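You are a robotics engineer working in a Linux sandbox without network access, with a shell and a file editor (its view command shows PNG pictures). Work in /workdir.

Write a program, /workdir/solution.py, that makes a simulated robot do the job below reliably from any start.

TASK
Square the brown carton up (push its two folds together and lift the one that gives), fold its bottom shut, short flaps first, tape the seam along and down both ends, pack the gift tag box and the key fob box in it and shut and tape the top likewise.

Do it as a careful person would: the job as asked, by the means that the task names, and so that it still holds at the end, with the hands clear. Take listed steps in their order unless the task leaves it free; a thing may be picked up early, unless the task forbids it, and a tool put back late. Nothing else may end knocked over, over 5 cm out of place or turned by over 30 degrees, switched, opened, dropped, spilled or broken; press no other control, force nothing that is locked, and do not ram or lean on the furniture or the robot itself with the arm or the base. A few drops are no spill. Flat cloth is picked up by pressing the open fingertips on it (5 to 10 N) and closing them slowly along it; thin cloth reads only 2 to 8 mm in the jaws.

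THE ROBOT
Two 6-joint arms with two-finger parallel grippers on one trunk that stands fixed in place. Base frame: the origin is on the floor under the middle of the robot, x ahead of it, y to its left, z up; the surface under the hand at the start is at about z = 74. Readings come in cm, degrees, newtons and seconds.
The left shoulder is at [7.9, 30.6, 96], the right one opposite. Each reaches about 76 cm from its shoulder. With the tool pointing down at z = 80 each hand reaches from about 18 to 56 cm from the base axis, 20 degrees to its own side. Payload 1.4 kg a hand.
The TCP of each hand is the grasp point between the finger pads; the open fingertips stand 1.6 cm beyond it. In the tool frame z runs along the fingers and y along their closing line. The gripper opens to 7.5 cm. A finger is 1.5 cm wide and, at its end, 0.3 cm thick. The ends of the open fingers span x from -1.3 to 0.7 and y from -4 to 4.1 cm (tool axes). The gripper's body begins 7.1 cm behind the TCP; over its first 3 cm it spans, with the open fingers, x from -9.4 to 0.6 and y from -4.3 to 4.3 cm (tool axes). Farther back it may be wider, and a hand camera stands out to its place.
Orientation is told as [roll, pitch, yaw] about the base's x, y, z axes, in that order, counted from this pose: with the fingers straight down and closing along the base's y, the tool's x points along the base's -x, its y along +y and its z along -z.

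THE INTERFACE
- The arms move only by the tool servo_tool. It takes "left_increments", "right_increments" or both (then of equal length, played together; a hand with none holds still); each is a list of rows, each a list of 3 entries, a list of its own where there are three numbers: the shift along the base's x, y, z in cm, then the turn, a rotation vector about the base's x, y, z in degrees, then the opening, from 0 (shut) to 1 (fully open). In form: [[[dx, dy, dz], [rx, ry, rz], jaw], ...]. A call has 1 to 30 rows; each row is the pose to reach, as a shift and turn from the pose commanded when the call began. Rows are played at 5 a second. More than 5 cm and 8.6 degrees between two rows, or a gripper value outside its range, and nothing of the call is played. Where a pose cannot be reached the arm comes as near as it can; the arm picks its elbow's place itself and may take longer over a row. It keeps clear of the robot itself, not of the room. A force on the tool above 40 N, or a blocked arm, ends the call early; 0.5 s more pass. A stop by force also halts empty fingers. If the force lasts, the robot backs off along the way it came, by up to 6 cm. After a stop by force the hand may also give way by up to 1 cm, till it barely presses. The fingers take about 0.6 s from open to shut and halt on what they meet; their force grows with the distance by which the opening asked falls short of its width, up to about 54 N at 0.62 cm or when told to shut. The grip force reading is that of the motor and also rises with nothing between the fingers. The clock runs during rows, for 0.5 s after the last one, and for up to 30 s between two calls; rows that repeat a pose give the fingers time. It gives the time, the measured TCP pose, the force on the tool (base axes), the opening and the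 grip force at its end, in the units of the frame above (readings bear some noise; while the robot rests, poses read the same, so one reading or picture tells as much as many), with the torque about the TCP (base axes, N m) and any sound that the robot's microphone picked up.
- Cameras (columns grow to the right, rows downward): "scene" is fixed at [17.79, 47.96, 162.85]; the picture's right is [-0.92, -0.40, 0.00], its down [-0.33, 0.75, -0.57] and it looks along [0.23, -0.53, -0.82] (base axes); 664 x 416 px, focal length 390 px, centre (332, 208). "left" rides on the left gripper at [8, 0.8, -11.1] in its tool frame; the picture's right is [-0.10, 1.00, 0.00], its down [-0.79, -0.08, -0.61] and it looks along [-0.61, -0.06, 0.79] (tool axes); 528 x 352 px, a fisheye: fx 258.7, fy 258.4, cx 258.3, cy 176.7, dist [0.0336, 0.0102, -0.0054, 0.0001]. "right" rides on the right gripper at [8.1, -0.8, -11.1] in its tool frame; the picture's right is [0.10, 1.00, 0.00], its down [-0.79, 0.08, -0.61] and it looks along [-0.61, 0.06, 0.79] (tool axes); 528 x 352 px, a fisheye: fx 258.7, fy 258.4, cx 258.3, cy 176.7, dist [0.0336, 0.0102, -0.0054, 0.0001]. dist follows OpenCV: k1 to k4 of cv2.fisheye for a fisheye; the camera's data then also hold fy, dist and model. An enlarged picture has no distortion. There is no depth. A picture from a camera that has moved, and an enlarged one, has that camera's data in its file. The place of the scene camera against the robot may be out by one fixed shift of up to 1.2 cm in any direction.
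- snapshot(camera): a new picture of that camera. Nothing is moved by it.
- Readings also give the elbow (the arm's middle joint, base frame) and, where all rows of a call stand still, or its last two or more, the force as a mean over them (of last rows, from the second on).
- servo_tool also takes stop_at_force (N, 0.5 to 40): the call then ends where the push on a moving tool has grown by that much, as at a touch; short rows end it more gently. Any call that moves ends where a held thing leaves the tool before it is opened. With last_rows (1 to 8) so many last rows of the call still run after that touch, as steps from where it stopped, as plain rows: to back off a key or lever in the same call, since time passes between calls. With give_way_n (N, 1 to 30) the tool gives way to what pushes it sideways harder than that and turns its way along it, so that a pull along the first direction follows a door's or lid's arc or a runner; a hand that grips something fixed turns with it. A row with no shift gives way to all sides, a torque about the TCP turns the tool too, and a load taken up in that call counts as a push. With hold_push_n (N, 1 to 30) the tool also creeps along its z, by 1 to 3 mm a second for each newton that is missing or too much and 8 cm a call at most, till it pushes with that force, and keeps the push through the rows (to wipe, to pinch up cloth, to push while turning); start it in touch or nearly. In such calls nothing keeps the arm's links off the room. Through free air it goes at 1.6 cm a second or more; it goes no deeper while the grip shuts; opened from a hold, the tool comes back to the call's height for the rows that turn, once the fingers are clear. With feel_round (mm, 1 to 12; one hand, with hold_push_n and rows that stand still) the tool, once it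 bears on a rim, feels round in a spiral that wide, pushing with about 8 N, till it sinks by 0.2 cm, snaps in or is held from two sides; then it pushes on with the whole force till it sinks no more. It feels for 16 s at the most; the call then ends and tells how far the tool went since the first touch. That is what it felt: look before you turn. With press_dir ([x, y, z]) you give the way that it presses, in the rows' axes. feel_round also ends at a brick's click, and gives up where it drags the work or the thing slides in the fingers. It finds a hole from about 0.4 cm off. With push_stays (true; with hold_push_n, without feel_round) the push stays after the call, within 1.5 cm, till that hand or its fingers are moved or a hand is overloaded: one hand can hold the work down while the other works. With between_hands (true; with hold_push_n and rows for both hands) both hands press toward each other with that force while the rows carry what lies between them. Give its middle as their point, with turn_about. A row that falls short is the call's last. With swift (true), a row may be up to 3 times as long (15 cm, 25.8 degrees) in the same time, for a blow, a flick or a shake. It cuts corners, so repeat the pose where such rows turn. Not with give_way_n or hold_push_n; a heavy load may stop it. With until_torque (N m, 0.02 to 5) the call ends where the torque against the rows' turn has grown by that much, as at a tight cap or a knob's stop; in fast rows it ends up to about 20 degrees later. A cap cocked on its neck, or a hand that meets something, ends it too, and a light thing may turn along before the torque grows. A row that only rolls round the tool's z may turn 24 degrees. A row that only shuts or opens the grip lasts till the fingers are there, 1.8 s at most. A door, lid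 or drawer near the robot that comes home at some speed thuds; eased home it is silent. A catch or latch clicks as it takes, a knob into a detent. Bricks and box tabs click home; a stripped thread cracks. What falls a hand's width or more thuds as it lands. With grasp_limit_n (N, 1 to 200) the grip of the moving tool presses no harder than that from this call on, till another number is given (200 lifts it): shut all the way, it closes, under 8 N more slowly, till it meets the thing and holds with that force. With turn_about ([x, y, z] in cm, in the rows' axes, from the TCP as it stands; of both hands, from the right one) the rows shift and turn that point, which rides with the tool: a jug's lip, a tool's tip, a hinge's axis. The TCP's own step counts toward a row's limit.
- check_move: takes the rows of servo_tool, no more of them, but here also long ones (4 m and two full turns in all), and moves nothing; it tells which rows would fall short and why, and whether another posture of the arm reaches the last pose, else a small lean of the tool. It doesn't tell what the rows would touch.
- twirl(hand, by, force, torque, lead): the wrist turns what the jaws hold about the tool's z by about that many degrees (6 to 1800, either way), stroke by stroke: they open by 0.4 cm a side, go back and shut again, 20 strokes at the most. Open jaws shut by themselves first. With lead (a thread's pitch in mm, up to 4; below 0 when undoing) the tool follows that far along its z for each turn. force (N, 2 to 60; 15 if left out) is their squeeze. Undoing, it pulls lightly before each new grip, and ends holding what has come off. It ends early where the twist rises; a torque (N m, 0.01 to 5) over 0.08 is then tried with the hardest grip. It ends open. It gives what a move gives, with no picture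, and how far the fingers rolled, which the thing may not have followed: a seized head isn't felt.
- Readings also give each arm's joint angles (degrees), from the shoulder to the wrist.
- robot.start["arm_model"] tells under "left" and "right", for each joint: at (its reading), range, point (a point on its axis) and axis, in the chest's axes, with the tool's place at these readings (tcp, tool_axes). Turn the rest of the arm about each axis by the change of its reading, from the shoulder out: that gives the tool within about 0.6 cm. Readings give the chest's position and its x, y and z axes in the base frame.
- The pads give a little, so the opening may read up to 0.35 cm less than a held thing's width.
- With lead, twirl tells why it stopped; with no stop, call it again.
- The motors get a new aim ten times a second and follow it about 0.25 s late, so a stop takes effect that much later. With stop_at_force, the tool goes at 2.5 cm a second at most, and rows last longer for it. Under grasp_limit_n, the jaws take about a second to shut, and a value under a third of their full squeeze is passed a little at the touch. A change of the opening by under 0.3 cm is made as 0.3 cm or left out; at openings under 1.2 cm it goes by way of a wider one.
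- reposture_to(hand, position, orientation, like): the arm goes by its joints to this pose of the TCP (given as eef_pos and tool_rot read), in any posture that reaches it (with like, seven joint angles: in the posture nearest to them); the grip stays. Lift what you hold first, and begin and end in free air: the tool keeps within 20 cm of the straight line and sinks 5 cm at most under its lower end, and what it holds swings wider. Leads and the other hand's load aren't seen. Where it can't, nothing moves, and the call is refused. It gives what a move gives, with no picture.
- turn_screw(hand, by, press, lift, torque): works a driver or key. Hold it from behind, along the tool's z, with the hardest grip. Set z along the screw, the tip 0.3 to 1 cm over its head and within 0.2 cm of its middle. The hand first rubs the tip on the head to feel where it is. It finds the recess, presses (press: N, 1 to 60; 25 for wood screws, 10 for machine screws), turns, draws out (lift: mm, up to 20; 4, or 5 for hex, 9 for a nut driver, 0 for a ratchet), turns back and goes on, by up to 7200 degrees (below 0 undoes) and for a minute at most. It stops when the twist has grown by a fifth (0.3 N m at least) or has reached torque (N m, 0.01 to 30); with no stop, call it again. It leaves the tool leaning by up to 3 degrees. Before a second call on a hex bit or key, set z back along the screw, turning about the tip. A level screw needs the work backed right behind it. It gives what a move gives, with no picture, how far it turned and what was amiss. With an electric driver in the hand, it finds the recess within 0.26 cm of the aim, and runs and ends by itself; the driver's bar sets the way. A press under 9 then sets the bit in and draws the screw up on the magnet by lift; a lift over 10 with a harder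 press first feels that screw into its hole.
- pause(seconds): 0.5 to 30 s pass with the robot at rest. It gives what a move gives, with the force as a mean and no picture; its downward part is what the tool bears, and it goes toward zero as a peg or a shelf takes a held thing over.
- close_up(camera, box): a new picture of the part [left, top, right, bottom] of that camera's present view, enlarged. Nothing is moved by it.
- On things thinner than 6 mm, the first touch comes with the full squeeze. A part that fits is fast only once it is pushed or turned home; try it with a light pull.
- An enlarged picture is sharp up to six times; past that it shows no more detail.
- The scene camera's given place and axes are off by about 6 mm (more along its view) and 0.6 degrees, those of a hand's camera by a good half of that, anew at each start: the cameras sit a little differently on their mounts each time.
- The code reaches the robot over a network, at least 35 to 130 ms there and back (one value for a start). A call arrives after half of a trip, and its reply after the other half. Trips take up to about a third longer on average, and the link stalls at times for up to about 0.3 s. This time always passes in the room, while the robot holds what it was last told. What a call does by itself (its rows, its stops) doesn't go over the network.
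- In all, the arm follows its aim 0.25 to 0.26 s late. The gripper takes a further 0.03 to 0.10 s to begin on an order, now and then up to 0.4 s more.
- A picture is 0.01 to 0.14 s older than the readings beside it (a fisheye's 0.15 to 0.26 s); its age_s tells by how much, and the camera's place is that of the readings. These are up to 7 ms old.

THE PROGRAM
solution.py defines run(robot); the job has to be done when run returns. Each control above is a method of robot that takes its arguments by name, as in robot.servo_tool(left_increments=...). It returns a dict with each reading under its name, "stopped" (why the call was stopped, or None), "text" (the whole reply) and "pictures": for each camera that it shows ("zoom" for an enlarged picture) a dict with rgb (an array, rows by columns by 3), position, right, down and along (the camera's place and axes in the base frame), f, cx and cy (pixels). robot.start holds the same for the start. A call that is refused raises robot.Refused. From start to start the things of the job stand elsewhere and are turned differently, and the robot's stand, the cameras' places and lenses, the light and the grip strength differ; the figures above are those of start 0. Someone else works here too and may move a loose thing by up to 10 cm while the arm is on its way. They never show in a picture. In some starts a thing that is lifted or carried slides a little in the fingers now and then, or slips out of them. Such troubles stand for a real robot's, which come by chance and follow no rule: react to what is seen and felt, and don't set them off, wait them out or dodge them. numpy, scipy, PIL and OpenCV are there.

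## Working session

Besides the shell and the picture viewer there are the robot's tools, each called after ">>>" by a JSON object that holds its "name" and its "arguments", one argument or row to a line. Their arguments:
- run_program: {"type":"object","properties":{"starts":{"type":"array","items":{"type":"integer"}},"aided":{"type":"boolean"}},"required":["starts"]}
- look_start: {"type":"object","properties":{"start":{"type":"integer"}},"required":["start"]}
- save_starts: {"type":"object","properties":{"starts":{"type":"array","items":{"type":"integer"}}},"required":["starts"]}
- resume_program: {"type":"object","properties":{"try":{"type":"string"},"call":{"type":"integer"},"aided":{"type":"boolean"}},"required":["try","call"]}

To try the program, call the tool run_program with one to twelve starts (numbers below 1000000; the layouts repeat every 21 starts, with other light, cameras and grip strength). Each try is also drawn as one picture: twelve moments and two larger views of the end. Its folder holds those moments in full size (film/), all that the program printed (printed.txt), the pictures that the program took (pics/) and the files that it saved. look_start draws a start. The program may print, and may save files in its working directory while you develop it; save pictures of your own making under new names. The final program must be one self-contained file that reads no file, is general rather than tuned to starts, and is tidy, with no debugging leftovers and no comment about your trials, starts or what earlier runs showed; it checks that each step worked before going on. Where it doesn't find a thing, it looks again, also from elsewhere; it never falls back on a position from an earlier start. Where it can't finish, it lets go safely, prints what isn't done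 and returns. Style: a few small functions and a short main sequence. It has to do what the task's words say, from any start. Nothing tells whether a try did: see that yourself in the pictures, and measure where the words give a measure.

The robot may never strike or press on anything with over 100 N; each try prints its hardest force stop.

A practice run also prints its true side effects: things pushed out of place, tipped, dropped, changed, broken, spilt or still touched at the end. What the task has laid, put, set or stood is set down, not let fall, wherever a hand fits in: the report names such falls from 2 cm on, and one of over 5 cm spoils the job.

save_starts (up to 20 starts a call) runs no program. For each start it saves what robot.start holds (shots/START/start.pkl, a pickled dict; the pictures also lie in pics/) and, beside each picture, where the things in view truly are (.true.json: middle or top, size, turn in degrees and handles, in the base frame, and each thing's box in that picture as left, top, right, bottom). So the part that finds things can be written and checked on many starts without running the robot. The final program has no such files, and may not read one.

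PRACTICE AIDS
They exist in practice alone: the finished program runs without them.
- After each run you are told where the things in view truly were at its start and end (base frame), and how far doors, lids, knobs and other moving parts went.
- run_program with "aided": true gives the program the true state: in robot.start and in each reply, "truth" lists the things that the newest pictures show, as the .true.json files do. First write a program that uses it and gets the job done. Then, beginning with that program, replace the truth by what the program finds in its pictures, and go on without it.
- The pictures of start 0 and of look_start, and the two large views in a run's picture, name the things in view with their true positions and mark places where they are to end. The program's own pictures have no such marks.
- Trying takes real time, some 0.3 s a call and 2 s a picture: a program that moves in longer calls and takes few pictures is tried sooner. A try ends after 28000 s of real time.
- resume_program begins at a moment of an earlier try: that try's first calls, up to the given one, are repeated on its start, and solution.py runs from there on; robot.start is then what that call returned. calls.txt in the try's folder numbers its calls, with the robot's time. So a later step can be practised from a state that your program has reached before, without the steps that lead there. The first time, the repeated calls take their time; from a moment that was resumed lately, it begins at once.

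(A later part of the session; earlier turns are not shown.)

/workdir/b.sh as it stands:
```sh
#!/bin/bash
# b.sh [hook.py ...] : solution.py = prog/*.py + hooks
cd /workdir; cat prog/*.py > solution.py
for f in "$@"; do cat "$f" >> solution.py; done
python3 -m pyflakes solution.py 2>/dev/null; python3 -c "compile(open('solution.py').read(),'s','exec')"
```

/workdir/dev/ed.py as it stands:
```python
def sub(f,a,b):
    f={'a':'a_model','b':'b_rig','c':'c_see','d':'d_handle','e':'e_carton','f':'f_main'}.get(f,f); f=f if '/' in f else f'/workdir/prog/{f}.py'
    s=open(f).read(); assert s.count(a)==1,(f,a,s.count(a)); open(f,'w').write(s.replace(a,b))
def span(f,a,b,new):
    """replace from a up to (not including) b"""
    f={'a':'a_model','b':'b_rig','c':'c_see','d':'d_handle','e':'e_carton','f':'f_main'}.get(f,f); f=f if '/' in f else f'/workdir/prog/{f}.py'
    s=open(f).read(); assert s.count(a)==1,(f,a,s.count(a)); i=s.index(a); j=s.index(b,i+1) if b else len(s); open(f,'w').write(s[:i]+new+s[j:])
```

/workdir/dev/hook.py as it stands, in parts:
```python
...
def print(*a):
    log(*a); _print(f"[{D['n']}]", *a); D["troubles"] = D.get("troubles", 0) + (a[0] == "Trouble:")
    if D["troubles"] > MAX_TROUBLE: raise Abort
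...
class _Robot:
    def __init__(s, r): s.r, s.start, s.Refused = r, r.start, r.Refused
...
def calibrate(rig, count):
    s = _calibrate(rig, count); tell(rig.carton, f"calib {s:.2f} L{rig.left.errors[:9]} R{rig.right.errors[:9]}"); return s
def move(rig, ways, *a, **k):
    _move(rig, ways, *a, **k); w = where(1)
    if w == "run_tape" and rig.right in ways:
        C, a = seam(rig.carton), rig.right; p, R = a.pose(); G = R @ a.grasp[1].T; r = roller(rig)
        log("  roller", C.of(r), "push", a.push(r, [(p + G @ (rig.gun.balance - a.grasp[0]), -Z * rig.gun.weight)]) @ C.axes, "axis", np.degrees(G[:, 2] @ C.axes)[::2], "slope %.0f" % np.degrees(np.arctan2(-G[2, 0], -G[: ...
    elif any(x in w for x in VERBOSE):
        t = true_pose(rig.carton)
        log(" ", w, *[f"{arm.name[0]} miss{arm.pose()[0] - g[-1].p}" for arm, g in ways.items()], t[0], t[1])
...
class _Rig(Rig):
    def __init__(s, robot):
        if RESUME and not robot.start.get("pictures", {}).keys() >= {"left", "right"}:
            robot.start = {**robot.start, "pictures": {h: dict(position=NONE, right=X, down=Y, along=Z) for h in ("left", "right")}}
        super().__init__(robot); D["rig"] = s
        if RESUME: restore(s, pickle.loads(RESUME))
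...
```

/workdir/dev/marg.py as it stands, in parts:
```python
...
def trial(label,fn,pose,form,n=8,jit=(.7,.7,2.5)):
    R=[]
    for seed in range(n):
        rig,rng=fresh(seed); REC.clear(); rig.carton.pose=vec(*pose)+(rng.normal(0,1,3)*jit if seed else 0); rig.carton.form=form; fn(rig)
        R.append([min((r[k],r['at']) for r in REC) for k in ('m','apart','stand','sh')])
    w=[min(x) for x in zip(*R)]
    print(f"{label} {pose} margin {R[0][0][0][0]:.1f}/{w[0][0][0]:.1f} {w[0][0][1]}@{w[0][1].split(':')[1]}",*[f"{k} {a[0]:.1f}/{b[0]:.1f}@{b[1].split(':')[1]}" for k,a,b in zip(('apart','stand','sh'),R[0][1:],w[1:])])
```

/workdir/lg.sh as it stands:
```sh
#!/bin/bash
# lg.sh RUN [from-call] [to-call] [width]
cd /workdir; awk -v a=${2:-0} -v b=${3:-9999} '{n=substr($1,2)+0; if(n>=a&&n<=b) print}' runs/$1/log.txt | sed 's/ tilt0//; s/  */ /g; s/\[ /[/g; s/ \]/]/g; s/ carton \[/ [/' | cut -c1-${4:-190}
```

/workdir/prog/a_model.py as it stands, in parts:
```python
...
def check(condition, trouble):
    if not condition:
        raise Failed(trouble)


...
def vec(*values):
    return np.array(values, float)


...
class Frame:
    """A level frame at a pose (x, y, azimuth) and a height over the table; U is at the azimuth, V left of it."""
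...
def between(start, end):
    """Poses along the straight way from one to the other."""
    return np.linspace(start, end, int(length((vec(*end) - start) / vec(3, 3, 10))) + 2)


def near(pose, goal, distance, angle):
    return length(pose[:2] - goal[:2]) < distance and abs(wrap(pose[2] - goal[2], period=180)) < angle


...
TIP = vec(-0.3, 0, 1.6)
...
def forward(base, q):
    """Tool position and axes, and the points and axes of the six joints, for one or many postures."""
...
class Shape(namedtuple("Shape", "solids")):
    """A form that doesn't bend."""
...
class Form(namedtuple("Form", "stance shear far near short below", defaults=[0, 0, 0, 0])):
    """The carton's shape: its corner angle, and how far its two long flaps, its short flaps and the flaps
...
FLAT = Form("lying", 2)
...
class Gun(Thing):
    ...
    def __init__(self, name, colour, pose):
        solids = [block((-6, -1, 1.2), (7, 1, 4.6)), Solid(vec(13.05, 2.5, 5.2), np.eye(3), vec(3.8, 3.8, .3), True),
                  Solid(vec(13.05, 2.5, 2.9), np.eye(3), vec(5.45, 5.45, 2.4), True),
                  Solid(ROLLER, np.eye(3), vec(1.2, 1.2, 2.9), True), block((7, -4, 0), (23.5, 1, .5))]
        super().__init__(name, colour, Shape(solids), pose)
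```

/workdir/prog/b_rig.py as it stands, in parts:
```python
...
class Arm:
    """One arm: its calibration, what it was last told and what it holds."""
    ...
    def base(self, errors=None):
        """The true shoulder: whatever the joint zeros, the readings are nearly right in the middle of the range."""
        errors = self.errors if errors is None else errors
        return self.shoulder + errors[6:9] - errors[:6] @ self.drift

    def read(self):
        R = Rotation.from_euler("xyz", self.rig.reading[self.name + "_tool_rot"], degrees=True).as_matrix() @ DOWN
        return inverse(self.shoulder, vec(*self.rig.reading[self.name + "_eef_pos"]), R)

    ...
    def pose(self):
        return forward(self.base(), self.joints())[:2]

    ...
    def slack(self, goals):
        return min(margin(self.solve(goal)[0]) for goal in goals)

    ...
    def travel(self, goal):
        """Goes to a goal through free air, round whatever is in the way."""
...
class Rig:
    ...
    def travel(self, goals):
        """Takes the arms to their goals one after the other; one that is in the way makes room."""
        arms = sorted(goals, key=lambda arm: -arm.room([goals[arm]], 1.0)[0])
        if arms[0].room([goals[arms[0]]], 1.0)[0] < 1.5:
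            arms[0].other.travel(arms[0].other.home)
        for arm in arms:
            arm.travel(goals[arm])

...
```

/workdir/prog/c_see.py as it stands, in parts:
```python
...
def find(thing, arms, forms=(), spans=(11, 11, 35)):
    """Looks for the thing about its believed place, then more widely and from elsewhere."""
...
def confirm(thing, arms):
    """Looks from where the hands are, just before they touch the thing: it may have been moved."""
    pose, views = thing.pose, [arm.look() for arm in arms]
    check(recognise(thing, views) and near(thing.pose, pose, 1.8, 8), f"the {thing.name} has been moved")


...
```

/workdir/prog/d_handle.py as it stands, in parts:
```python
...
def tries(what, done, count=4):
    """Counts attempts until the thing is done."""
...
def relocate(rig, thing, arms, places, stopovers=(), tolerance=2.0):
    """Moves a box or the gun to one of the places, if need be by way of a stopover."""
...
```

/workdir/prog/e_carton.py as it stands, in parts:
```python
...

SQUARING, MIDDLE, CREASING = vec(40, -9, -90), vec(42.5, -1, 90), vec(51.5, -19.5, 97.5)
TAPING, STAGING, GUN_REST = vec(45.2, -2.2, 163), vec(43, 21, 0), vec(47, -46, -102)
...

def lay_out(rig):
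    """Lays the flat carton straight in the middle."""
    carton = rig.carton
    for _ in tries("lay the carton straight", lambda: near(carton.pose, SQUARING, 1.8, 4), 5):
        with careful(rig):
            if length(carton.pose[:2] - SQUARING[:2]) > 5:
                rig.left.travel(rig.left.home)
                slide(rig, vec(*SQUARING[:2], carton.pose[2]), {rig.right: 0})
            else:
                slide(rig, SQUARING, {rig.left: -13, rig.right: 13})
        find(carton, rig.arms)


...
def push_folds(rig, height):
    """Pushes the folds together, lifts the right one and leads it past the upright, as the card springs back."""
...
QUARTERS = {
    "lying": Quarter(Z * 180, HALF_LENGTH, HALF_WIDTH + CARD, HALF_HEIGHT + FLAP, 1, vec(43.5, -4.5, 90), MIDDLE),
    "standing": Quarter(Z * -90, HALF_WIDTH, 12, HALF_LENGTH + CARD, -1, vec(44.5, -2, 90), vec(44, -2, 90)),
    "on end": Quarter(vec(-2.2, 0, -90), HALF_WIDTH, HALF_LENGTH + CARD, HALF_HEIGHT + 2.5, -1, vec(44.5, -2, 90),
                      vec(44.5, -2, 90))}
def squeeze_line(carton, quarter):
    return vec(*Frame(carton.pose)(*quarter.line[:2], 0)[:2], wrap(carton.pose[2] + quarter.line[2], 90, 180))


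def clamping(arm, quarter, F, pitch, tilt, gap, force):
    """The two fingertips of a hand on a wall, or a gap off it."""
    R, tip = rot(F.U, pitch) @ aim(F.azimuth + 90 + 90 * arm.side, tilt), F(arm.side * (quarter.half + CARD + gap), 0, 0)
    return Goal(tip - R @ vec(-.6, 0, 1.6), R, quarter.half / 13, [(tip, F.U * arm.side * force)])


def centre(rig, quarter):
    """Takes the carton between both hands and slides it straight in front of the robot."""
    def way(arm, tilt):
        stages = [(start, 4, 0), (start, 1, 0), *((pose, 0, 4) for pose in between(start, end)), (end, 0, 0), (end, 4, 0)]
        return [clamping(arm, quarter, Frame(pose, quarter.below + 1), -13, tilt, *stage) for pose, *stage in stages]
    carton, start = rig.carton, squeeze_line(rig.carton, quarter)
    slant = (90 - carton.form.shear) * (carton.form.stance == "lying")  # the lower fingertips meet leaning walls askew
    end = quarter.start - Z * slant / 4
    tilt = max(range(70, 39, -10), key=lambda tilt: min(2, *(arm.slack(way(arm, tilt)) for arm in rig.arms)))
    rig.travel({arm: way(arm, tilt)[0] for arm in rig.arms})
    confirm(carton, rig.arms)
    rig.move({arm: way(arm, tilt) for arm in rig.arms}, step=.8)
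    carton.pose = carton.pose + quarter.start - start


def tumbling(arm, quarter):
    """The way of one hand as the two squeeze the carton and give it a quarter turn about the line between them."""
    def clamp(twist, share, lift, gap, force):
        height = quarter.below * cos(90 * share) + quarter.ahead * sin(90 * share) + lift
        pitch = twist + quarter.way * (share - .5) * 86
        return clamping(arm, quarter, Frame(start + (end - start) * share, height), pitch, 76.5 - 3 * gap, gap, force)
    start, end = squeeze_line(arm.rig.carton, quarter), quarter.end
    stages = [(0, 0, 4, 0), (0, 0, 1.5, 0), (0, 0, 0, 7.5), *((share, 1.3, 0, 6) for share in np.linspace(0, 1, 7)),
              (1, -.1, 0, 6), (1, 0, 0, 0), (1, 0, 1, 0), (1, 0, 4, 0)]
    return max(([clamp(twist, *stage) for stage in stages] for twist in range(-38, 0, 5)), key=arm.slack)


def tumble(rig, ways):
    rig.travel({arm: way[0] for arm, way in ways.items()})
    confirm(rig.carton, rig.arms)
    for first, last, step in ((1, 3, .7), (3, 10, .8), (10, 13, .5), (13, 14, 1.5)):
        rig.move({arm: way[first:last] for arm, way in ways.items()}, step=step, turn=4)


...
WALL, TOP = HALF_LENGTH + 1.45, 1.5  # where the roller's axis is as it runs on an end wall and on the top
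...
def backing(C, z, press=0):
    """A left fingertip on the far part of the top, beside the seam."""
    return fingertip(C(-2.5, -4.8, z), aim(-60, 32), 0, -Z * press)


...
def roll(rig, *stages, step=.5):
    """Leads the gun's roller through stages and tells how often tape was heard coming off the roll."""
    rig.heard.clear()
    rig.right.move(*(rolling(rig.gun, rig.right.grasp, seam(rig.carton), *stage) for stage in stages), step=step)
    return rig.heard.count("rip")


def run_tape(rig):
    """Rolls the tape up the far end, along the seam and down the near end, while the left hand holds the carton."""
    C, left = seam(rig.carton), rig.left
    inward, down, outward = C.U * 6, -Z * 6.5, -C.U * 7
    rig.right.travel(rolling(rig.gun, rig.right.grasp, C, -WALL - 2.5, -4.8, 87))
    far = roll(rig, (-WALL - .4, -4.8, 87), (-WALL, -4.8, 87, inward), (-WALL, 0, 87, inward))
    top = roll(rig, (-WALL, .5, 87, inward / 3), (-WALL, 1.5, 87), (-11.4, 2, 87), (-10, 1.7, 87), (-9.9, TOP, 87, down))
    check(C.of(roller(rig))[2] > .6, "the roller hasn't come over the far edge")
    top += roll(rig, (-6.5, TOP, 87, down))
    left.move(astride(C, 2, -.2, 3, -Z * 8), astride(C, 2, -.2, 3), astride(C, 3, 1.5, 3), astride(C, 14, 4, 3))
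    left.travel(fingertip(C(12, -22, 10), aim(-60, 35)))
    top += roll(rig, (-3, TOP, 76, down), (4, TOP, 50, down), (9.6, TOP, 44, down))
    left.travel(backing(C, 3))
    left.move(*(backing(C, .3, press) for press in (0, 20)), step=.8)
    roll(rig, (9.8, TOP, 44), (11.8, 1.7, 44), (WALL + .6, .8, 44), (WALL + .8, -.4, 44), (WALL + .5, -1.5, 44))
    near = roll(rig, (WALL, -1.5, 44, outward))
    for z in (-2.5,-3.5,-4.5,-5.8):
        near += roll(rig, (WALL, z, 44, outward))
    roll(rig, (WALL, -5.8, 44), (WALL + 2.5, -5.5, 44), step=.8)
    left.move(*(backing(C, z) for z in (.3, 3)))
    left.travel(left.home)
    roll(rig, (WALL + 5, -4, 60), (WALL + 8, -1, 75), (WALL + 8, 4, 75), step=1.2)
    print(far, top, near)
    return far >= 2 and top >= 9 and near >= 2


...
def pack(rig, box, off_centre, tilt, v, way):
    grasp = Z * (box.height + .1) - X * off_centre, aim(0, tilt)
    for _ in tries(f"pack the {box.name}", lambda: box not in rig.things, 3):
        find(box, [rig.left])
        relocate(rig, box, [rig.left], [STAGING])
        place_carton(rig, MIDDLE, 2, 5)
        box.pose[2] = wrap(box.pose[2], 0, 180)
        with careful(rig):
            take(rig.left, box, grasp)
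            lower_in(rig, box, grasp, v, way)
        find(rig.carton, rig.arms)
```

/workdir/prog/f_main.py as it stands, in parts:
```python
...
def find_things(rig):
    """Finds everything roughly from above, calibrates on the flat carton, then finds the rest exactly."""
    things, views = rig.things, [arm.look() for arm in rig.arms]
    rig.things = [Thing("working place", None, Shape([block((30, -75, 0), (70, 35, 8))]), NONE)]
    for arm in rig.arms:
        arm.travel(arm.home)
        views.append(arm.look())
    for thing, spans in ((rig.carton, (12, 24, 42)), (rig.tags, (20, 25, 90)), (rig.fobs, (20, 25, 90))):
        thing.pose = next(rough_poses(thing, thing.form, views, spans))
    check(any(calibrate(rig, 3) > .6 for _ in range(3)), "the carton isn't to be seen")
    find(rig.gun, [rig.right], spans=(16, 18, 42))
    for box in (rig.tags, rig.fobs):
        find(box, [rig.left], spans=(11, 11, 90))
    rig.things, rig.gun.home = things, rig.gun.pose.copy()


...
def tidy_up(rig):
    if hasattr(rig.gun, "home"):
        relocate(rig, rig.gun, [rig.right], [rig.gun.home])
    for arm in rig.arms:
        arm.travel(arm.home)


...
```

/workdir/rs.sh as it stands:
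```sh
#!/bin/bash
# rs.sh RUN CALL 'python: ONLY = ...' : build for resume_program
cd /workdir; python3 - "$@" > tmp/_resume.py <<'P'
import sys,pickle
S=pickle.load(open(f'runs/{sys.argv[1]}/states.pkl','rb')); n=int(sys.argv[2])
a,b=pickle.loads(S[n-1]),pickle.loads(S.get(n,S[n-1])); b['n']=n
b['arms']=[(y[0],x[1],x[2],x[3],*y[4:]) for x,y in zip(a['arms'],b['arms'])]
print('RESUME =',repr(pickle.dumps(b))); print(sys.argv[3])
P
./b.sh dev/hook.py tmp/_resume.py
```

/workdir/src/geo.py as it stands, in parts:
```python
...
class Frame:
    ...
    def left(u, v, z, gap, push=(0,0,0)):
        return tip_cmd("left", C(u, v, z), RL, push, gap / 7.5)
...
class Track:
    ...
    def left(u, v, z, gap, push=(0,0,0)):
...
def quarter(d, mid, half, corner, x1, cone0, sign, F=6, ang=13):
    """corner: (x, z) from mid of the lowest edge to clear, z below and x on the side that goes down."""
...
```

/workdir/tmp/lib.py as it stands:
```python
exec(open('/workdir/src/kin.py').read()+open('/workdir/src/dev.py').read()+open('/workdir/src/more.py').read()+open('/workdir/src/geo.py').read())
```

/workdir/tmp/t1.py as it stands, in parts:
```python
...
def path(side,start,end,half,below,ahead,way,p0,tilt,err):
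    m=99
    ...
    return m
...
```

View /workdir/tmp/m.png

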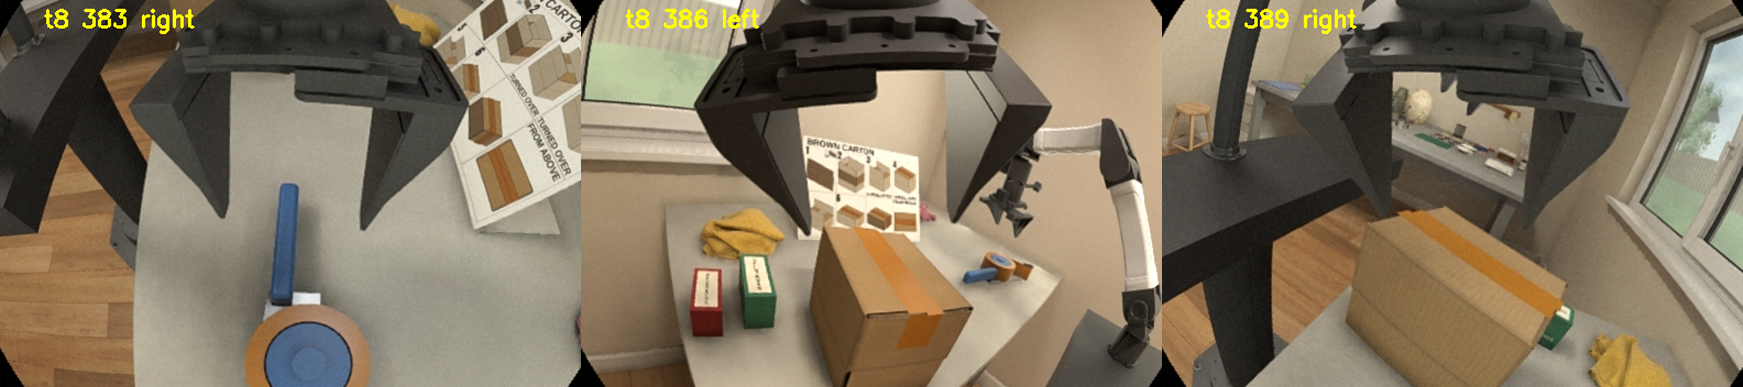

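```bash
cd /workdir; cat dev/marg.py; cat tmp/t4.py; cat dev/dry.py | head -90; cat dry2.sh
```

```text
"""Margins of a primitive without playing it."""
exec(open('/workdir/dev/lib.py').read())
REC=[]
def note(rig,ways):
    f=sys._getframe(2)
    while f.f_code.co_name in('move','both','roll','go','<lambda>'): f=f.f_back
    for stage in zip(*ways.values()):
        for arm,g in zip(ways,stage):
            arm.order,arm.give=arm.solve(g); arm.jaw=arm.jaw if g.jaw is None else g.jaw
        C=[];r=dict(m=(99,''),stand=99,sh=99)
        for arm in rig.arms:
            q=arm.order; h,b=arm.held,arm.errors; arm.held=None; arm.errors=b*0
            c,rad=arm.spheres(q[None],arm.jaw); arm.held,arm.errors=h,b; C.append((c[0],rad))
            if arm in ways:
                r['m']=min(r['m'],(margin(q),arm.name[0]+str(np.minimum(q-LIMITS[:,0],LIMITS[:,1]-q).argmin()+1)))
                r['stand']=min(r['stand'],min((s.distance(c[0])-rad)[rad==0].min() for s in ROOM[1:3])); r['sh']=min(r['sh'],length(c[0]-arm.shoulder)[rad==0].min())
        (a,ra),(b,rb)=C; r['apart']=(cdist(a,b)-ra[:,None]-rb).min(); r['at']=f'{f.f_code.co_name}:{f.f_lineno}'; REC.append(r)
Rig.move=lambda rig,ways,**k: note(rig,ways)
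Arm.travel=lambda arm,g: note(arm.rig,{arm:[g]})
Arm.grip=lambda arm,jaw,f=0: setattr(arm,'jaw',jaw)
Arm.read=lambda arm: arm.order+arm.give if hasattr(arm,'give') else inverse(arm.shoulder,*arm.home[:2])
Rig.call=lambda *a,**k: None
def check(*a): pass
def confirm(*a): pass
_m=Mock(globals(),13)
def fresh(seed=0):
    rig=Rig(_m); rng=np.random.default_rng(seed)
    if seed:
        for arm in rig.arms: arm.errors[:6]=np.r_[rng.normal(0,.6,3),rng.choice([-1,1])*rng.uniform(1,4.5),rng.normal(0,1.2),rng.normal(0,2.5)]
    return rig,rng
def trial(label,fn,pose,form,n=8,jit=(.7,.7,2.5)):
    R=[]
    for seed in range(n):
        rig,rng=fresh(seed); REC.clear(); rig.carton.pose=vec(*pose)+(rng.normal(0,1,3)*jit if seed else 0); rig.carton.form=form; fn(rig)
        R.append([min((r[k],r['at']) for r in REC) for k in ('m','apart','stand','sh')])
    w=[min(x) for x in zip(*R)]
    print(f"{label} {pose} margin {R[0][0][0][0]:.1f}/{w[0][0][0]:.1f} {w[0][0][1]}@{w[0][1].split(':')[1]}",*[f"{k} {a[0]:.1f}/{b[0]:.1f}@{b[1].split(':')[1]}" for k,a,b in zip(('apart','stand','sh'),R[0][1:],w[1:])])
exec(open('/workdir/dev/marg.py').read())
_note=note; LOW=[]
def note(rig,ways):
    if rig.left in ways:
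        for g in ways[rig.left]:
            c,rad=rig.left.spheres(inverse(rig.left.base(),g.p,g.R)[None],g.jaw or 0); LOW.append(c[0]-rad[:,None]*Z)
    _note(rig,ways)
def low():
    P=np.vstack(LOW); LOW.clear(); return ' '.join(f"y{a}-{b} h{h}: {P[(P[:,1]>a)&(P[:,1]<b)&(P[:,2]<74+h),0].max(initial=0):.1f}" for a,b,h in((16,25,7),(16,25,8.5),(27,36,7),(27,36,8.5)))
Arm.tip=lambda arm: (lambda p,R,*_: p+R@TIP)(*forward(arm.base(),arm.order+arm.give+arm.errors[:6]))
Arm.pose=lambda arm: forward(arm.base(),arm.order+arm.give+arm.errors[:6])[:2]
for x in (44.3,42.5,41,39.5):
    trial('square',lambda rig: push_folds(rig,.72),(x,-7,-90),FLAT,6,(.5,.5,1.5)); print('     ',low())
def tb(rig):
    q=QUARTERS[rig.carton.form.stance]; tumble(rig,{a:tumbling(a,q) for a in rig.arms})
Q=dict(QUARTERS)
for st,form,az,xs in (('lying',Form('lying',70),-90,(45,43,41)),('standing',Form('standing',87.4,90,90,98),180,(46,44.5,43,41.5)),('on end',Form('on end',87.4,90,90,98),180,(47,45.5,44,42.5))):
    for x in xs:
        QUARTERS[st]=Q[st]._replace(end=Q[st].end+x-Q[st].start if st!='lying' else 42.5)
        trial(st,tb,(x+(-2.2 if st=='on end' else 0),0,az),form,6,(.5,.5,1.5)); print('     ',low())
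"""Kinematic dry run: python3 dev/dry.py START [seed] [-v]"""
exec(open('/workdir/dev/lib.py').read())
GUNS={0:(44,-58,5),2:(45,-50,10),4:(40,-55,-10),5:(45,-52,0),8:(47,-63,0),9:(38,-50,20),10:(43.5,-49.3,2),11:(50,-60,-20),12:(43,-52,0),17:(36,-46,-15),18:(48,-48,24),19:(43,-56,-5),20:(46,-50,0)}
def dry(start,seed=0,verbose=False,jitter=1.0,upto=None):
    G=globals(); m=Mock(G,start); T=m.T; rng=np.random.default_rng(seed*100+start)
    if start==20: T=run_views('085_start20')[2]
    if 'brown carton' not in T: T={**T,'brown carton':{'centre':[46,-22,74],'yaw':-86}}
    truth={'brown carton':true_flat(T),'gift tag box':true_box(T,'gift tag box'),'key fob box':true_box(T,'key fob box'),'tape gun':true_gun(T) if 'blue tape gun' in T else vec(*GUNS[start])}
    S={'rig':None,'min':{}}
    def rough(thing,form,views,spans): yield truth.pop(thing.name)
    def recog(thing,views,forms=(),spans=None):
        if thing.name in truth: thing.pose=truth.pop(thing.name)
        thing.pose=thing.pose+(rng.normal(0,1,3)*vec(.3,.3,1)*jitter if sys._getframe(1).f_code.co_name!='confirm' else 0); thing.form=thing.form if thing.form in forms or not forms else forms[0]; return True
    def calib(rig,count):
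        for arm in rig.arms:
            arm.other.travel(arm.other.home); arm.other.look(); n=len(list(islice(survey(arm,rig.carton),count)))
            if n<count: print('few views',n)
            if seed and not arm.errors.any(): arm.errors[:6]=np.r_[rng.normal(0,.6,3),rng.choice([-1,1])*rng.uniform(1,4.5),rng.normal(0,1),rng.normal(0,2.5)]
        return 1
    def look(arm): arm.rig.call('pause',seconds=.5); m.pics+=1
    def where():
        f=sys._getframe(); N=[]
        while f:
            if '/prog/' in f.f_code.co_filename and f.f_code.co_name not in ('call','play','move','both','roll','<genexpr>','run','grip','mv'): N.append(f'{f.f_code.co_name}:{f.f_lineno}')
            f=f.f_back
        return N
    def gap(arm):
        if arm.jaw>0: return arm.jaw*7.5
        f=sys._getframe(1)
        return f.f_locals['thing'].width if f.f_code.co_name=='take' else arm.held.width if arm.held else .26
    def tip(arm):
        p,R,_,_=forward(arm.base(),arm.order+arm.give+arm.errors[:6]); return p,R
    def watch(mm):
        rig=S['rig']; N=where(); key=N[0] if not N[0].startswith('travel') else 'travel<'+N[1].split(':')[0]; key=N[-1].split(':')[0][:9]+' '+key
        C={}; r=S['min'].setdefault(key,[99,99,99,99,''])
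        for arm in rig.arms:
            q=inverse(arm.shoulder,*mm.cmd[arm.name]); h=arm.held; arm.held=None; b=arm.errors; arm.errors=b*0
            c,rad=arm.spheres(q[None],arm.jaw); arm.held=h; arm.errors=b; C[arm]=(c[0],rad)
            if margin(q)<r[0]: r[0]=margin(q); r[4]=arm.name[0]+str(np.minimum(q-LIMITS[:,0],LIMITS[:,1]-q).argmin()+1)
            r[2]=min(r[2],min((s.distance(c[0])-rad)[rad==0].min() for s in ROOM[1:3])); r[3]=min(r[3],length(c[0]-arm.shoulder)[rad==0].min())
        (a,ra),(b,rb)=C.values(); r[1]=min(r[1],(cdist(a,b)-ra[:,None]-rb).min())
    m.watch=watch
    if not hasattr(Rig,'_mv'): Rig._mv=Rig.move
    def mv(rig,ways,*a,**k):
        N=where(); names=[n.split(':')[0] for n in N]; f=sys._getframe(); own=rig.carton
        while f:
            if f.f_code.co_name in('take','put_down','relocate','lower_in'): own=f.f_locals.get('thing') or f.f_locals.get('box'); break
            f=f.f_back
        for arm,goals in ways.items():
            Q=np.array([arm.order+arm.give+arm.errors[:6]]+[inverse(arm.base(),g.p,g.R) for g in goals]); Q=np.vstack([np.linspace(a,b,4) for a,b in zip(Q,Q[1:])])
            c,rad=arm.spheres(Q,goals[-1].jaw if goals[-1].jaw is not None else arm.jaw)
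            for t in rig.things:
                if t is own or t is arm.held or t is arm.other.held or t.name=='working place' or (t is rig.carton and 'lower_in' in names): continue
                d=min((s.distance(c)-rad).min() for s in t.solids()); key=f'{N[-1].split(":")[0][:9]} {N[0]} {arm.name[0]} {t.name}'
                S['near'][key]=min(S['near'].get(key,99),d)
        if names[0] in('drag_by_flap','slide','centre','tumble'):
            for t in rig.things:
                if t is not rig.carton:
                    d=min(s.distance(np.vstack([x.surface() for x in t.solids()])).min() for s in rig.carton.solids()); key=f'{N[-1].split(":")[0][:9]} {N[0]} carton {t.name}'
                    S['near'][key]=min(S['near'].get(key,99),d)
        Rig._mv(rig,ways,*a,**k)
    Rig.move=mv; S['near']={}
    G.update(rough_poses=rough,recognise=recog,calibrate=calib); Arm.look=look; Arm.gap=gap; Arm.pose=tip
    rig=S['rig']=Rig(m)
    class H(list):
        def count(s,x): return 17
    rig.heard=H(); t0=time.time(); times=[]
    def lg(rig):
        import traceback; e=sys.exc_info()[1]; print('   at',[f'{f.name}:{f.lineno}' for f in traceback.extract_tb(e.__traceback__)][1:]); raise SystemExit
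    G['let_go']=lg
    try:
        for name,step in (STEPS+[('tidy',tidy_up)])[:upto]:
            with careful(rig): step(rig)
            times.append(round(m.t))
    except SystemExit: print('  FAILED start',start,'seed',seed,[t.pose for t in rig.things],rig.left.errors[:6],rig.right.errors[:6])
    print(start,seed,'times',times,'calls',m.n,'pics',m.pics,'cpu',round(time.time()-t0))
    for k,r in S['min'].items():
        if verbose or r[0]<1.5 or r[1]<(3.8 if 'fold_short' not in k else 1) or r[2]<.8 or r[3]<5: print(f'    {k:40s} margin {r[0]:5.1f} {r[4]} apart {r[1]:5.1f} stand {r[2]:5.1f} shoulder {r[3]:5.1f}')
    for k,d in S['near'].items():
        if d<1.5: print(f'    NEAR {k} {d:.1f}')
    return rig
if __name__=='__main__':
    a=[x for x in sys.argv[1:] if x[0]!='-']
    for s in eval(a[0]):
        for seed in eval(a[1]) if len(a)>1 else [0]: dry(s,seed,'-v' in sys.argv,upto=int(a[2]) if len(a)>2 else None)
#!/bin/bash
cd /workdir; (python3 dev/dry.py "$1" "$3" $4 > tmp/d1.txt 2>&1 &  python3 dev/dry.py "$2" "$3" $4 > tmp/d2.txt 2>&1; wait); cat tmp/d1.txt tmp/d2.txt | cut -c1-200
```

```bash
cd /workdir; cat > tmp/t5.py <<'E'
exec(open('/workdir/dev/marg.py').read())
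Arm.tip=lambda arm: (lambda p,R,*_: p+R@TIP)(*forward(arm.base(),arm.order+arm.give+arm.errors[:6]))
Arm.pose=lambda arm: forward(arm.base(),arm.order+arm.give+arm.errors[:6])[:2]
for x in (40,41.5,43,44.5):
    trial('square',lambda rig: push_folds(rig,.72),(x,-9,-90),FLAT,8,(.5,.5,1.5))
def tb(rig):
    q=QUARTERS[rig.carton.form.stance]; tumble(rig,{a:tumbling(a,q) for a in rig.arms})
for y in (-3,):
  for x in (39,40,41,42,43,44,45,46):
    trial('lying',tb,(x,y,-90),Form('lying',75),8,(.3,.5,1.5))
E
python3 tmp/t5.py; grep -h "find<square_up" runs/08[6-9]*/log.txt | cut -c1-150;  grep -h "  centre\|tumble" runs/08[7-8]*/log.txt runs/089_start16/log.txt| head -40 | sed 's/  */ /g' | cut -c1-150
```

```text
square (40, -9, -90) margin 25.2/16.7 r4@202 apart 14.9/14.5@82 stand 13.4/11.9@54 sh 23.4/22.0@77
square (41.5, -9, -90) margin 23.2/14.2 r4@82 apart 15.0/14.5@82 stand 15.0/13.4@54 sh 24.9/23.5@77
square (43, -9, -90) margin 20.8/11.2 r4@82 apart 15.0/14.6@82 stand 16.5/14.9@54 sh 26.4/25.0@77
square (44.5, -9, -90) margin 18.1/7.6 r4@82 apart 15.0/14.6@82 stand 18.1/16.3@54 sh 28.0/26.5@77
lying (39, -3, -90) margin 0.1/-6.4 l4@152 apart 19.7/18.9@152 stand 10.0/8.7@202 sh 20.7/18.9@202
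lying (40, -3, -90) margin 2.8/-3.5 l4@152 apart 19.5/18.8@152 stand 11.0/9.7@202 sh 21.5/19.8@202
lying (41, -3, -90) margin 5.5/-0.7 l4@152 apart 19.4/18.7@152 stand 12.0/10.7@202 sh 22.5/20.8@202
lying (42, -3, -90) margin 6.1/0.2 r5@152 apart 19.3/18.5@152 stand 13.0/11.7@202 sh 23.5/21.8@202
lying (43, -3, -90) margin 6.2/0.2 r5@152 apart 19.1/18.4@152 stand 14.0/12.7@202 sh 24.4/22.7@202
lying (44, -3, -90) margin 6.2/0.3 r5@152 apart 19.0/18.3@152 stand 15.0/13.1@202 sh 25.0/23.1@202
lying (45, -3, -90) margin 6.3/0.4 r5@152 apart 18.9/18.1@152 stand 16.0/14.1@202 sh 26.0/24.0@202
lying (46, -3, -90) margin 6.3/0.4 r5@152 apart 18.7/18.0@152 stand 17.0/15.1@202 sh 26.9/25.0@202
[165 297s] find<square_up #12 282/0.87 d1.7 ly65,0,0,0 carton [ 39.5  -5.9 -91.6] err [ 0.  -0.1 -0.7] z81.2 tilt0 th65 
[207 363s] find<square_up #20 163/0.51 d1.0 ly86,0,0,0 carton [ 40.   -3.  -92.3] err [-0.1 -0.3 -1.3] z81.9 tilt0 th89 
[172 316s] centre l miss[-0.1 0.1 0. ] r miss[-0.1 0. 0.1] [ 41.8 -4.2 -92.5] z81.6 tilt0 th74 
[184 335s] confirm<tumble #15 194/0.57 d0.7 ly74,0,0,0 carton [ 41.7 -3.6 -90.1] err [-0.1 0.6 2.3] z81.6 tilt0 th74 
[185 339s] tumble l miss[-0.3 -0.2 0.4] r miss[-0.1 0.2 0.4] [ 42.1 -4.4 -92. ] z81.9 tilt0 th89 
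[186 345s] tumble l miss[-0.3 -0.2 -0. ] r miss[-0.1 0. 0. ] [ 41.8 -1.2 -90.1] z87.7 tilt3 th90 
[187 348s] tumble l miss[-0.1 -0. 0.2] r miss[-0.1 0.1 0.1] [ 41.9 -1.2 -90.5] z86.6 tilt0 th90 
[188 349s] tumble l miss[-0.1 -0. 0.1] r miss[0. 0.1 0.1] [ 41.9 -1.2 -90.5] z86.6 tilt0 th90 
[298 606s] centre l miss[-0.1 0. -0.4] r miss[-0.1 0.1 0.1] [45.6 -2. -0.1] z86.6 tilt0 th87 FB90 BB91 LB102
[310 622s] confirm<tumble #30 175/0.64 d0.5 st87,88,87,98 carton [ 45.4 -1.7 179.6] err [-0.2 0.3 -0.3] z86.6 tilt0 th87 FB90 BB91 LB102
[311 626s] tumble l miss[-0.2 -0.1 0.2] r miss[-0.1 0.2 0.4] [45.8 -2.2 -0.1] z86.6 tilt0 th87 FB90 BB91 LB102
[312 631s] tumble l miss[-0.1 -0.1 -0.1] r miss[-0.2 0.1 -0.2] [43.7 -2.1 0.2] z86.7 tilt5 th87 FB90 BB90 LB102
[313 634s] tumble l miss[-0.2 -0.1 -0.1] r miss[-0. 0. -0.1] [43.8 -2. -1.1] z85.4 tilt3 th87 FB90 BB90 LB101
[314 635s] tumble l miss[-0. 0. -0.] r miss[-0. 0.1 -0.1] [43.8 -2. -1.1] z85.4 tilt3 th87 FB90 BB90 LB101
[326 652s] confirm<tumble #32 161/0.74 d0.5 on90,90,89,98 carton [ 43.7 -2.2 178.5] err [-0. -0.2 -0.4] z85.4 tilt3 th87 FB90 BB90 LB101
[327 656s] tumble l miss[-0.4 -0.1 0.2] r miss[-0. 0.2 0.3] [43.9 -1.9 0.2] z85.5 tilt3 th87 FB90 BB90 LB101
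[328 661s] tumble l miss[-0.3 -0.1 -0.2] r miss[-0.1 0.1 0. ] [ 44.6 -2.1 178. ] z80.8 tilt5 th87 FB90 BB90 LB101
[329 664s] tumble l miss[-0.2 -0.1 -0.2] r miss[-0.1 0.3 -0.1] [ 44.8 -2.1 179.4] z79.2 tilt0 th87 FB90 BB90 LB101
[330 665s] tumble l miss[-0.1 -0. -0.2] r miss[-0.1 0.1 -0. ] [ 44.8 -2.1 179.4] z79.2 tilt0 th87 FB90 BB90 LB101grep: runs/08[7-8]*/log.txt: No such file or directory
```

```bash
cd /workdir; cat > tmp/e1.py <<'E'
import sys; sys.path.insert(0,'/workdir/dev')
from ed import *
span('e','    near = roll(rig, (WALL, -1.5, 44, outward))','    left.move(*(backing(C, z) for z in (.3, 3)))','''    nearer = roll(rig, (WALL, -1.5, 44, outward), (WALL, -6.3, 44, outward))
    roll(rig, (WALL, -6, 44), (WALL + 2.5, -5.5, 44), step=.8)
''')
sub('e','''    print(far, top, near)
    return far >= 2 and top >= 9 and near >= 2''','''    return farther >= 2 and top >= 9 and nearer >= 2''')
sub('e','    far = roll(rig,','    farther = roll(rig,')
sub('e','vec(40, -9, -90)','vec(42, -9, -90)')
span('e','def lay_out(rig):','        with careful','''def lay_out(rig, distance, angle):
    """Lays the flat carton in the middle, as nearly as that."""
    carton = rig.carton
    for _ in tries("lay the carton in the middle", lambda: near(carton.pose, SQUARING, distance, angle), 5):
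''')
sub('e','        lay_out(rig)\n','        lay_out(rig, 1.8, 4)\n')
span('e','def centre(rig, quarter):','def tumbling(','''def centre(rig, quarter):
    """Takes the carton between both hands, as level as they can be, and slides it straight in front of the robot."""
    def ways(tilt, pitch):
        stages = [(start, 4, 0), (start, 1, 0), *((pose, 0, 6.5) for pose in between(start, end)), (end, 0, 0), (end, 4, 0)]
        return {arm: [clamping(arm, quarter, Frame(pose, quarter.below + 1), pitch, tilt, *stage) for pose, *stage in stages]
                for arm in rig.arms}
    carton, start, end = rig.carton, squeeze_line(rig.carton, quarter), quarter.start
    best = max((ways(*hold) for hold in product((77, 68, 55, 40), (-13, -35, 10))),
               key=lambda option: min(2, *(arm.slack(way) for arm, way in option.items())))
    rig.travel({arm: way[0] for arm, way in best.items()})
    confirm(carton, rig.arms)
    rig.move(best, step=.8)
    carton.pose = carton.pose + end - start


''')
sub('f','''    lay_out(rig)
    relocate(rig, rig.gun, [rig.right], [GUN_REST])
    check(any(calibrate(rig, 6) > .7 for _ in range(2)), "the arms can't be calibrated")
''','''    lay_out(rig, 5, 90)
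    check(any(calibrate(rig, 6) > .7 for _ in range(2)), "the arms can't be calibrated")
    find(rig.gun, [rig.right])
    relocate(rig, rig.gun, [rig.right], [GUN_REST])
''')
sub('f','''    find(rig.gun, [rig.right], spans=(16, 18, 42))
''','''    find(rig.gun, [rig.right], spans=(16, 18, 42))
    rig.gun.home = rig.gun.pose
''')
sub('f','rig.things, rig.gun.home = things, rig.gun.pose.copy()','rig.things = things')
sub('f','''    if hasattr(rig.gun, "home"):
        relocate(rig, rig.gun, [rig.right], [rig.gun.home])
''','''    relocate(rig, rig.gun, [rig.right], [rig.gun.home])
''')
sub('a','''        super().__init__(name, colour, Shape(solids), pose)
''','''        super().__init__(name, colour, Shape(solids), pose)
        self.home = self.pose
''')
sub('e','relocate(rig, box, [rig.left], [STAGING])','relocate(rig, box, [rig.left], [STAGING], tolerance=3)')
E
python3 tmp/e1.py; ./lg.sh 089_start16 336 400 170; ./rs.sh 089_start16 365 'def _p(rig):
    pack(rig, rig.tags, 3.2, 4, 0, [(-1.5, 22, 15, 10), (-3.5, 13, 10, 3), (-5.5, 7, 12, 0), (-7, 1.3, 12, 0)])
    pack(rig, rig.fobs, 2.8, 0, .6, [(1.5, 22, 15, 10), (.8, 13, 10, 4), (.2, 7, 8, 2), (-.2, .9, 7, 0)])
ONLY=[("pack",_p)]+STEPS[6:]
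MAX_TROUBLE=2'
```

```text
[336 673s] find<turn_to #33 299/0.90 d0.4 st93,1,0,-2 [44.9 -2. 179.8] err [0.1 0.1 0.3] z79.2 th87 FB90 RB101 BB90 LB101
[339 677s] find<pack #34 39/0.78 d0.1 tag [61. 12.4 -11.7] err [-0.1 0.5 -0.7] z77.7
[344 686s] confirm<take #35 80/1.00 d0.2 tag [60.9 12.3 -12.] err [-0.2 0.4 -1.] z77.7
[352 704s] relocate<pack #36 85/0.99 d2.0 tag [44.9 20.4 -0.7] err [-0.4 0.4 0.3] z77.7
[357 711s] confirm<take #37 80/1.00 d0.2 tag [45.1 20.3 -0.8] err [-0.2 0.3 0.2] z77.7
[365 725s] relocate<pack #38 81/1.00 d0.0 tag [43. 21. -0.3] err [-0.3 0.3 -0.3] z77.7
```

>>> {"name": "resume_program", "arguments": {
  "try": "089_start16",
  "call": 365,
  "aided": true
}}

```text
start 16: the program ran to its end; ended at 1119 s after 176 calls; force stops 0; side effects: none; picture: runs/093_start16/film.png
truly, at the start (base frame, cm): brown carton middle [39.5, -4.8, 74.2], turned -89.0 degrees; gift tag box middle [51.8, 11.9, 77.7], turned -81.0 degrees; brown carton inside top [35.0, -4.8, 81.8], turned -89.0 degrees; key fob box middle [34.3, 26.5, 77.0], turned -155.0 degrees; blue tape gun middle [43.1, -43.8, 76.9], turned 17.0 degrees; brown carton right bottom flap middle [31.2, -23.4, 74.4], turned to -0.0 degrees (shut 90.0, open 0.0); brown carton back bottom flap middle [30.7, -19.9, 75.1], turned to 0.0 degrees (shut 90.0, open 0.0); brown carton back wall middle [39.6, -19.8, 75.1], turned to 178.0 degrees (shut 90.0, open 0.0); brown carton back top flap middle [48.5, -19.7, 75.1], turned to 0.0 degrees (shut 90.0, open 0.0)
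truly, at the end (base frame, cm): brown carton middle [42.4, -10.1, 79.2], turned 159.0 degrees; brown carton front top flap middle [43.8, -6.5, 84.3], turned to 90.1 degrees (shut 90.0, open 0.0); brown carton right top flap middle [38.1, -0.2, 83.1], turned to 101.9 degrees (shut 90.0, open 0.0); brown carton right wall middle [34.6, 1.1, 79.2], turned to 89.2 degrees (shut 90.0, open 0.0); brown carton back top flap middle [46.3, 0.8, 84.3], turned to 90.3 degrees (shut 90.0, open 0.0); brown carton back wall middle [47.7, 4.3, 79.2], turned to 90.8 degrees (shut 90.0, open 0.0); blue tape gun middle [42.7, -43.8, 76.9], turned 18.0 degrees
truly, parts that move: brown carton right bottom flap turns from 90 (shut) to 0 (open) degrees: -0 at the start, -0 to 167.7 on the way, 98.7 at the end; brown carton back bottom flap turns from 90 (shut) to 0 (open) degrees: 0 at the start, -2.8 to 90.6 on the way, 90 at the end; brown carton back wall turns from 90 (shut) to 0 (open) degrees: 178 at the start, 45 to 178 on the way, 90.8 at the end; brown carton back top flap turns from 90 (shut) to 0 (open) degrees: 0 at the start, -1.5 to 90.3 on the way, 90.3 at the end; brown carton left bottom flap turns from 90 (shut) to 0 (open) degrees: 0 at the start, 0 to 167.8 on the way, 89.7 at the end; brown carton front bottom flap turns from 90 (shut) to 0 (open) degrees: 0 at the start, 0 to 90.6 on the way, 90 at the end; brown carton left wall turns from 90 (shut) to 0 (open) degrees: 2 at the start, 2 to 135 on the way, 89.2 at the end; brown carton left top flap turns from 90 (shut) to 0 (open) degrees: 0 at the start, 0 to 90.7 on the way, 90 at the end
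[541] Done.
```

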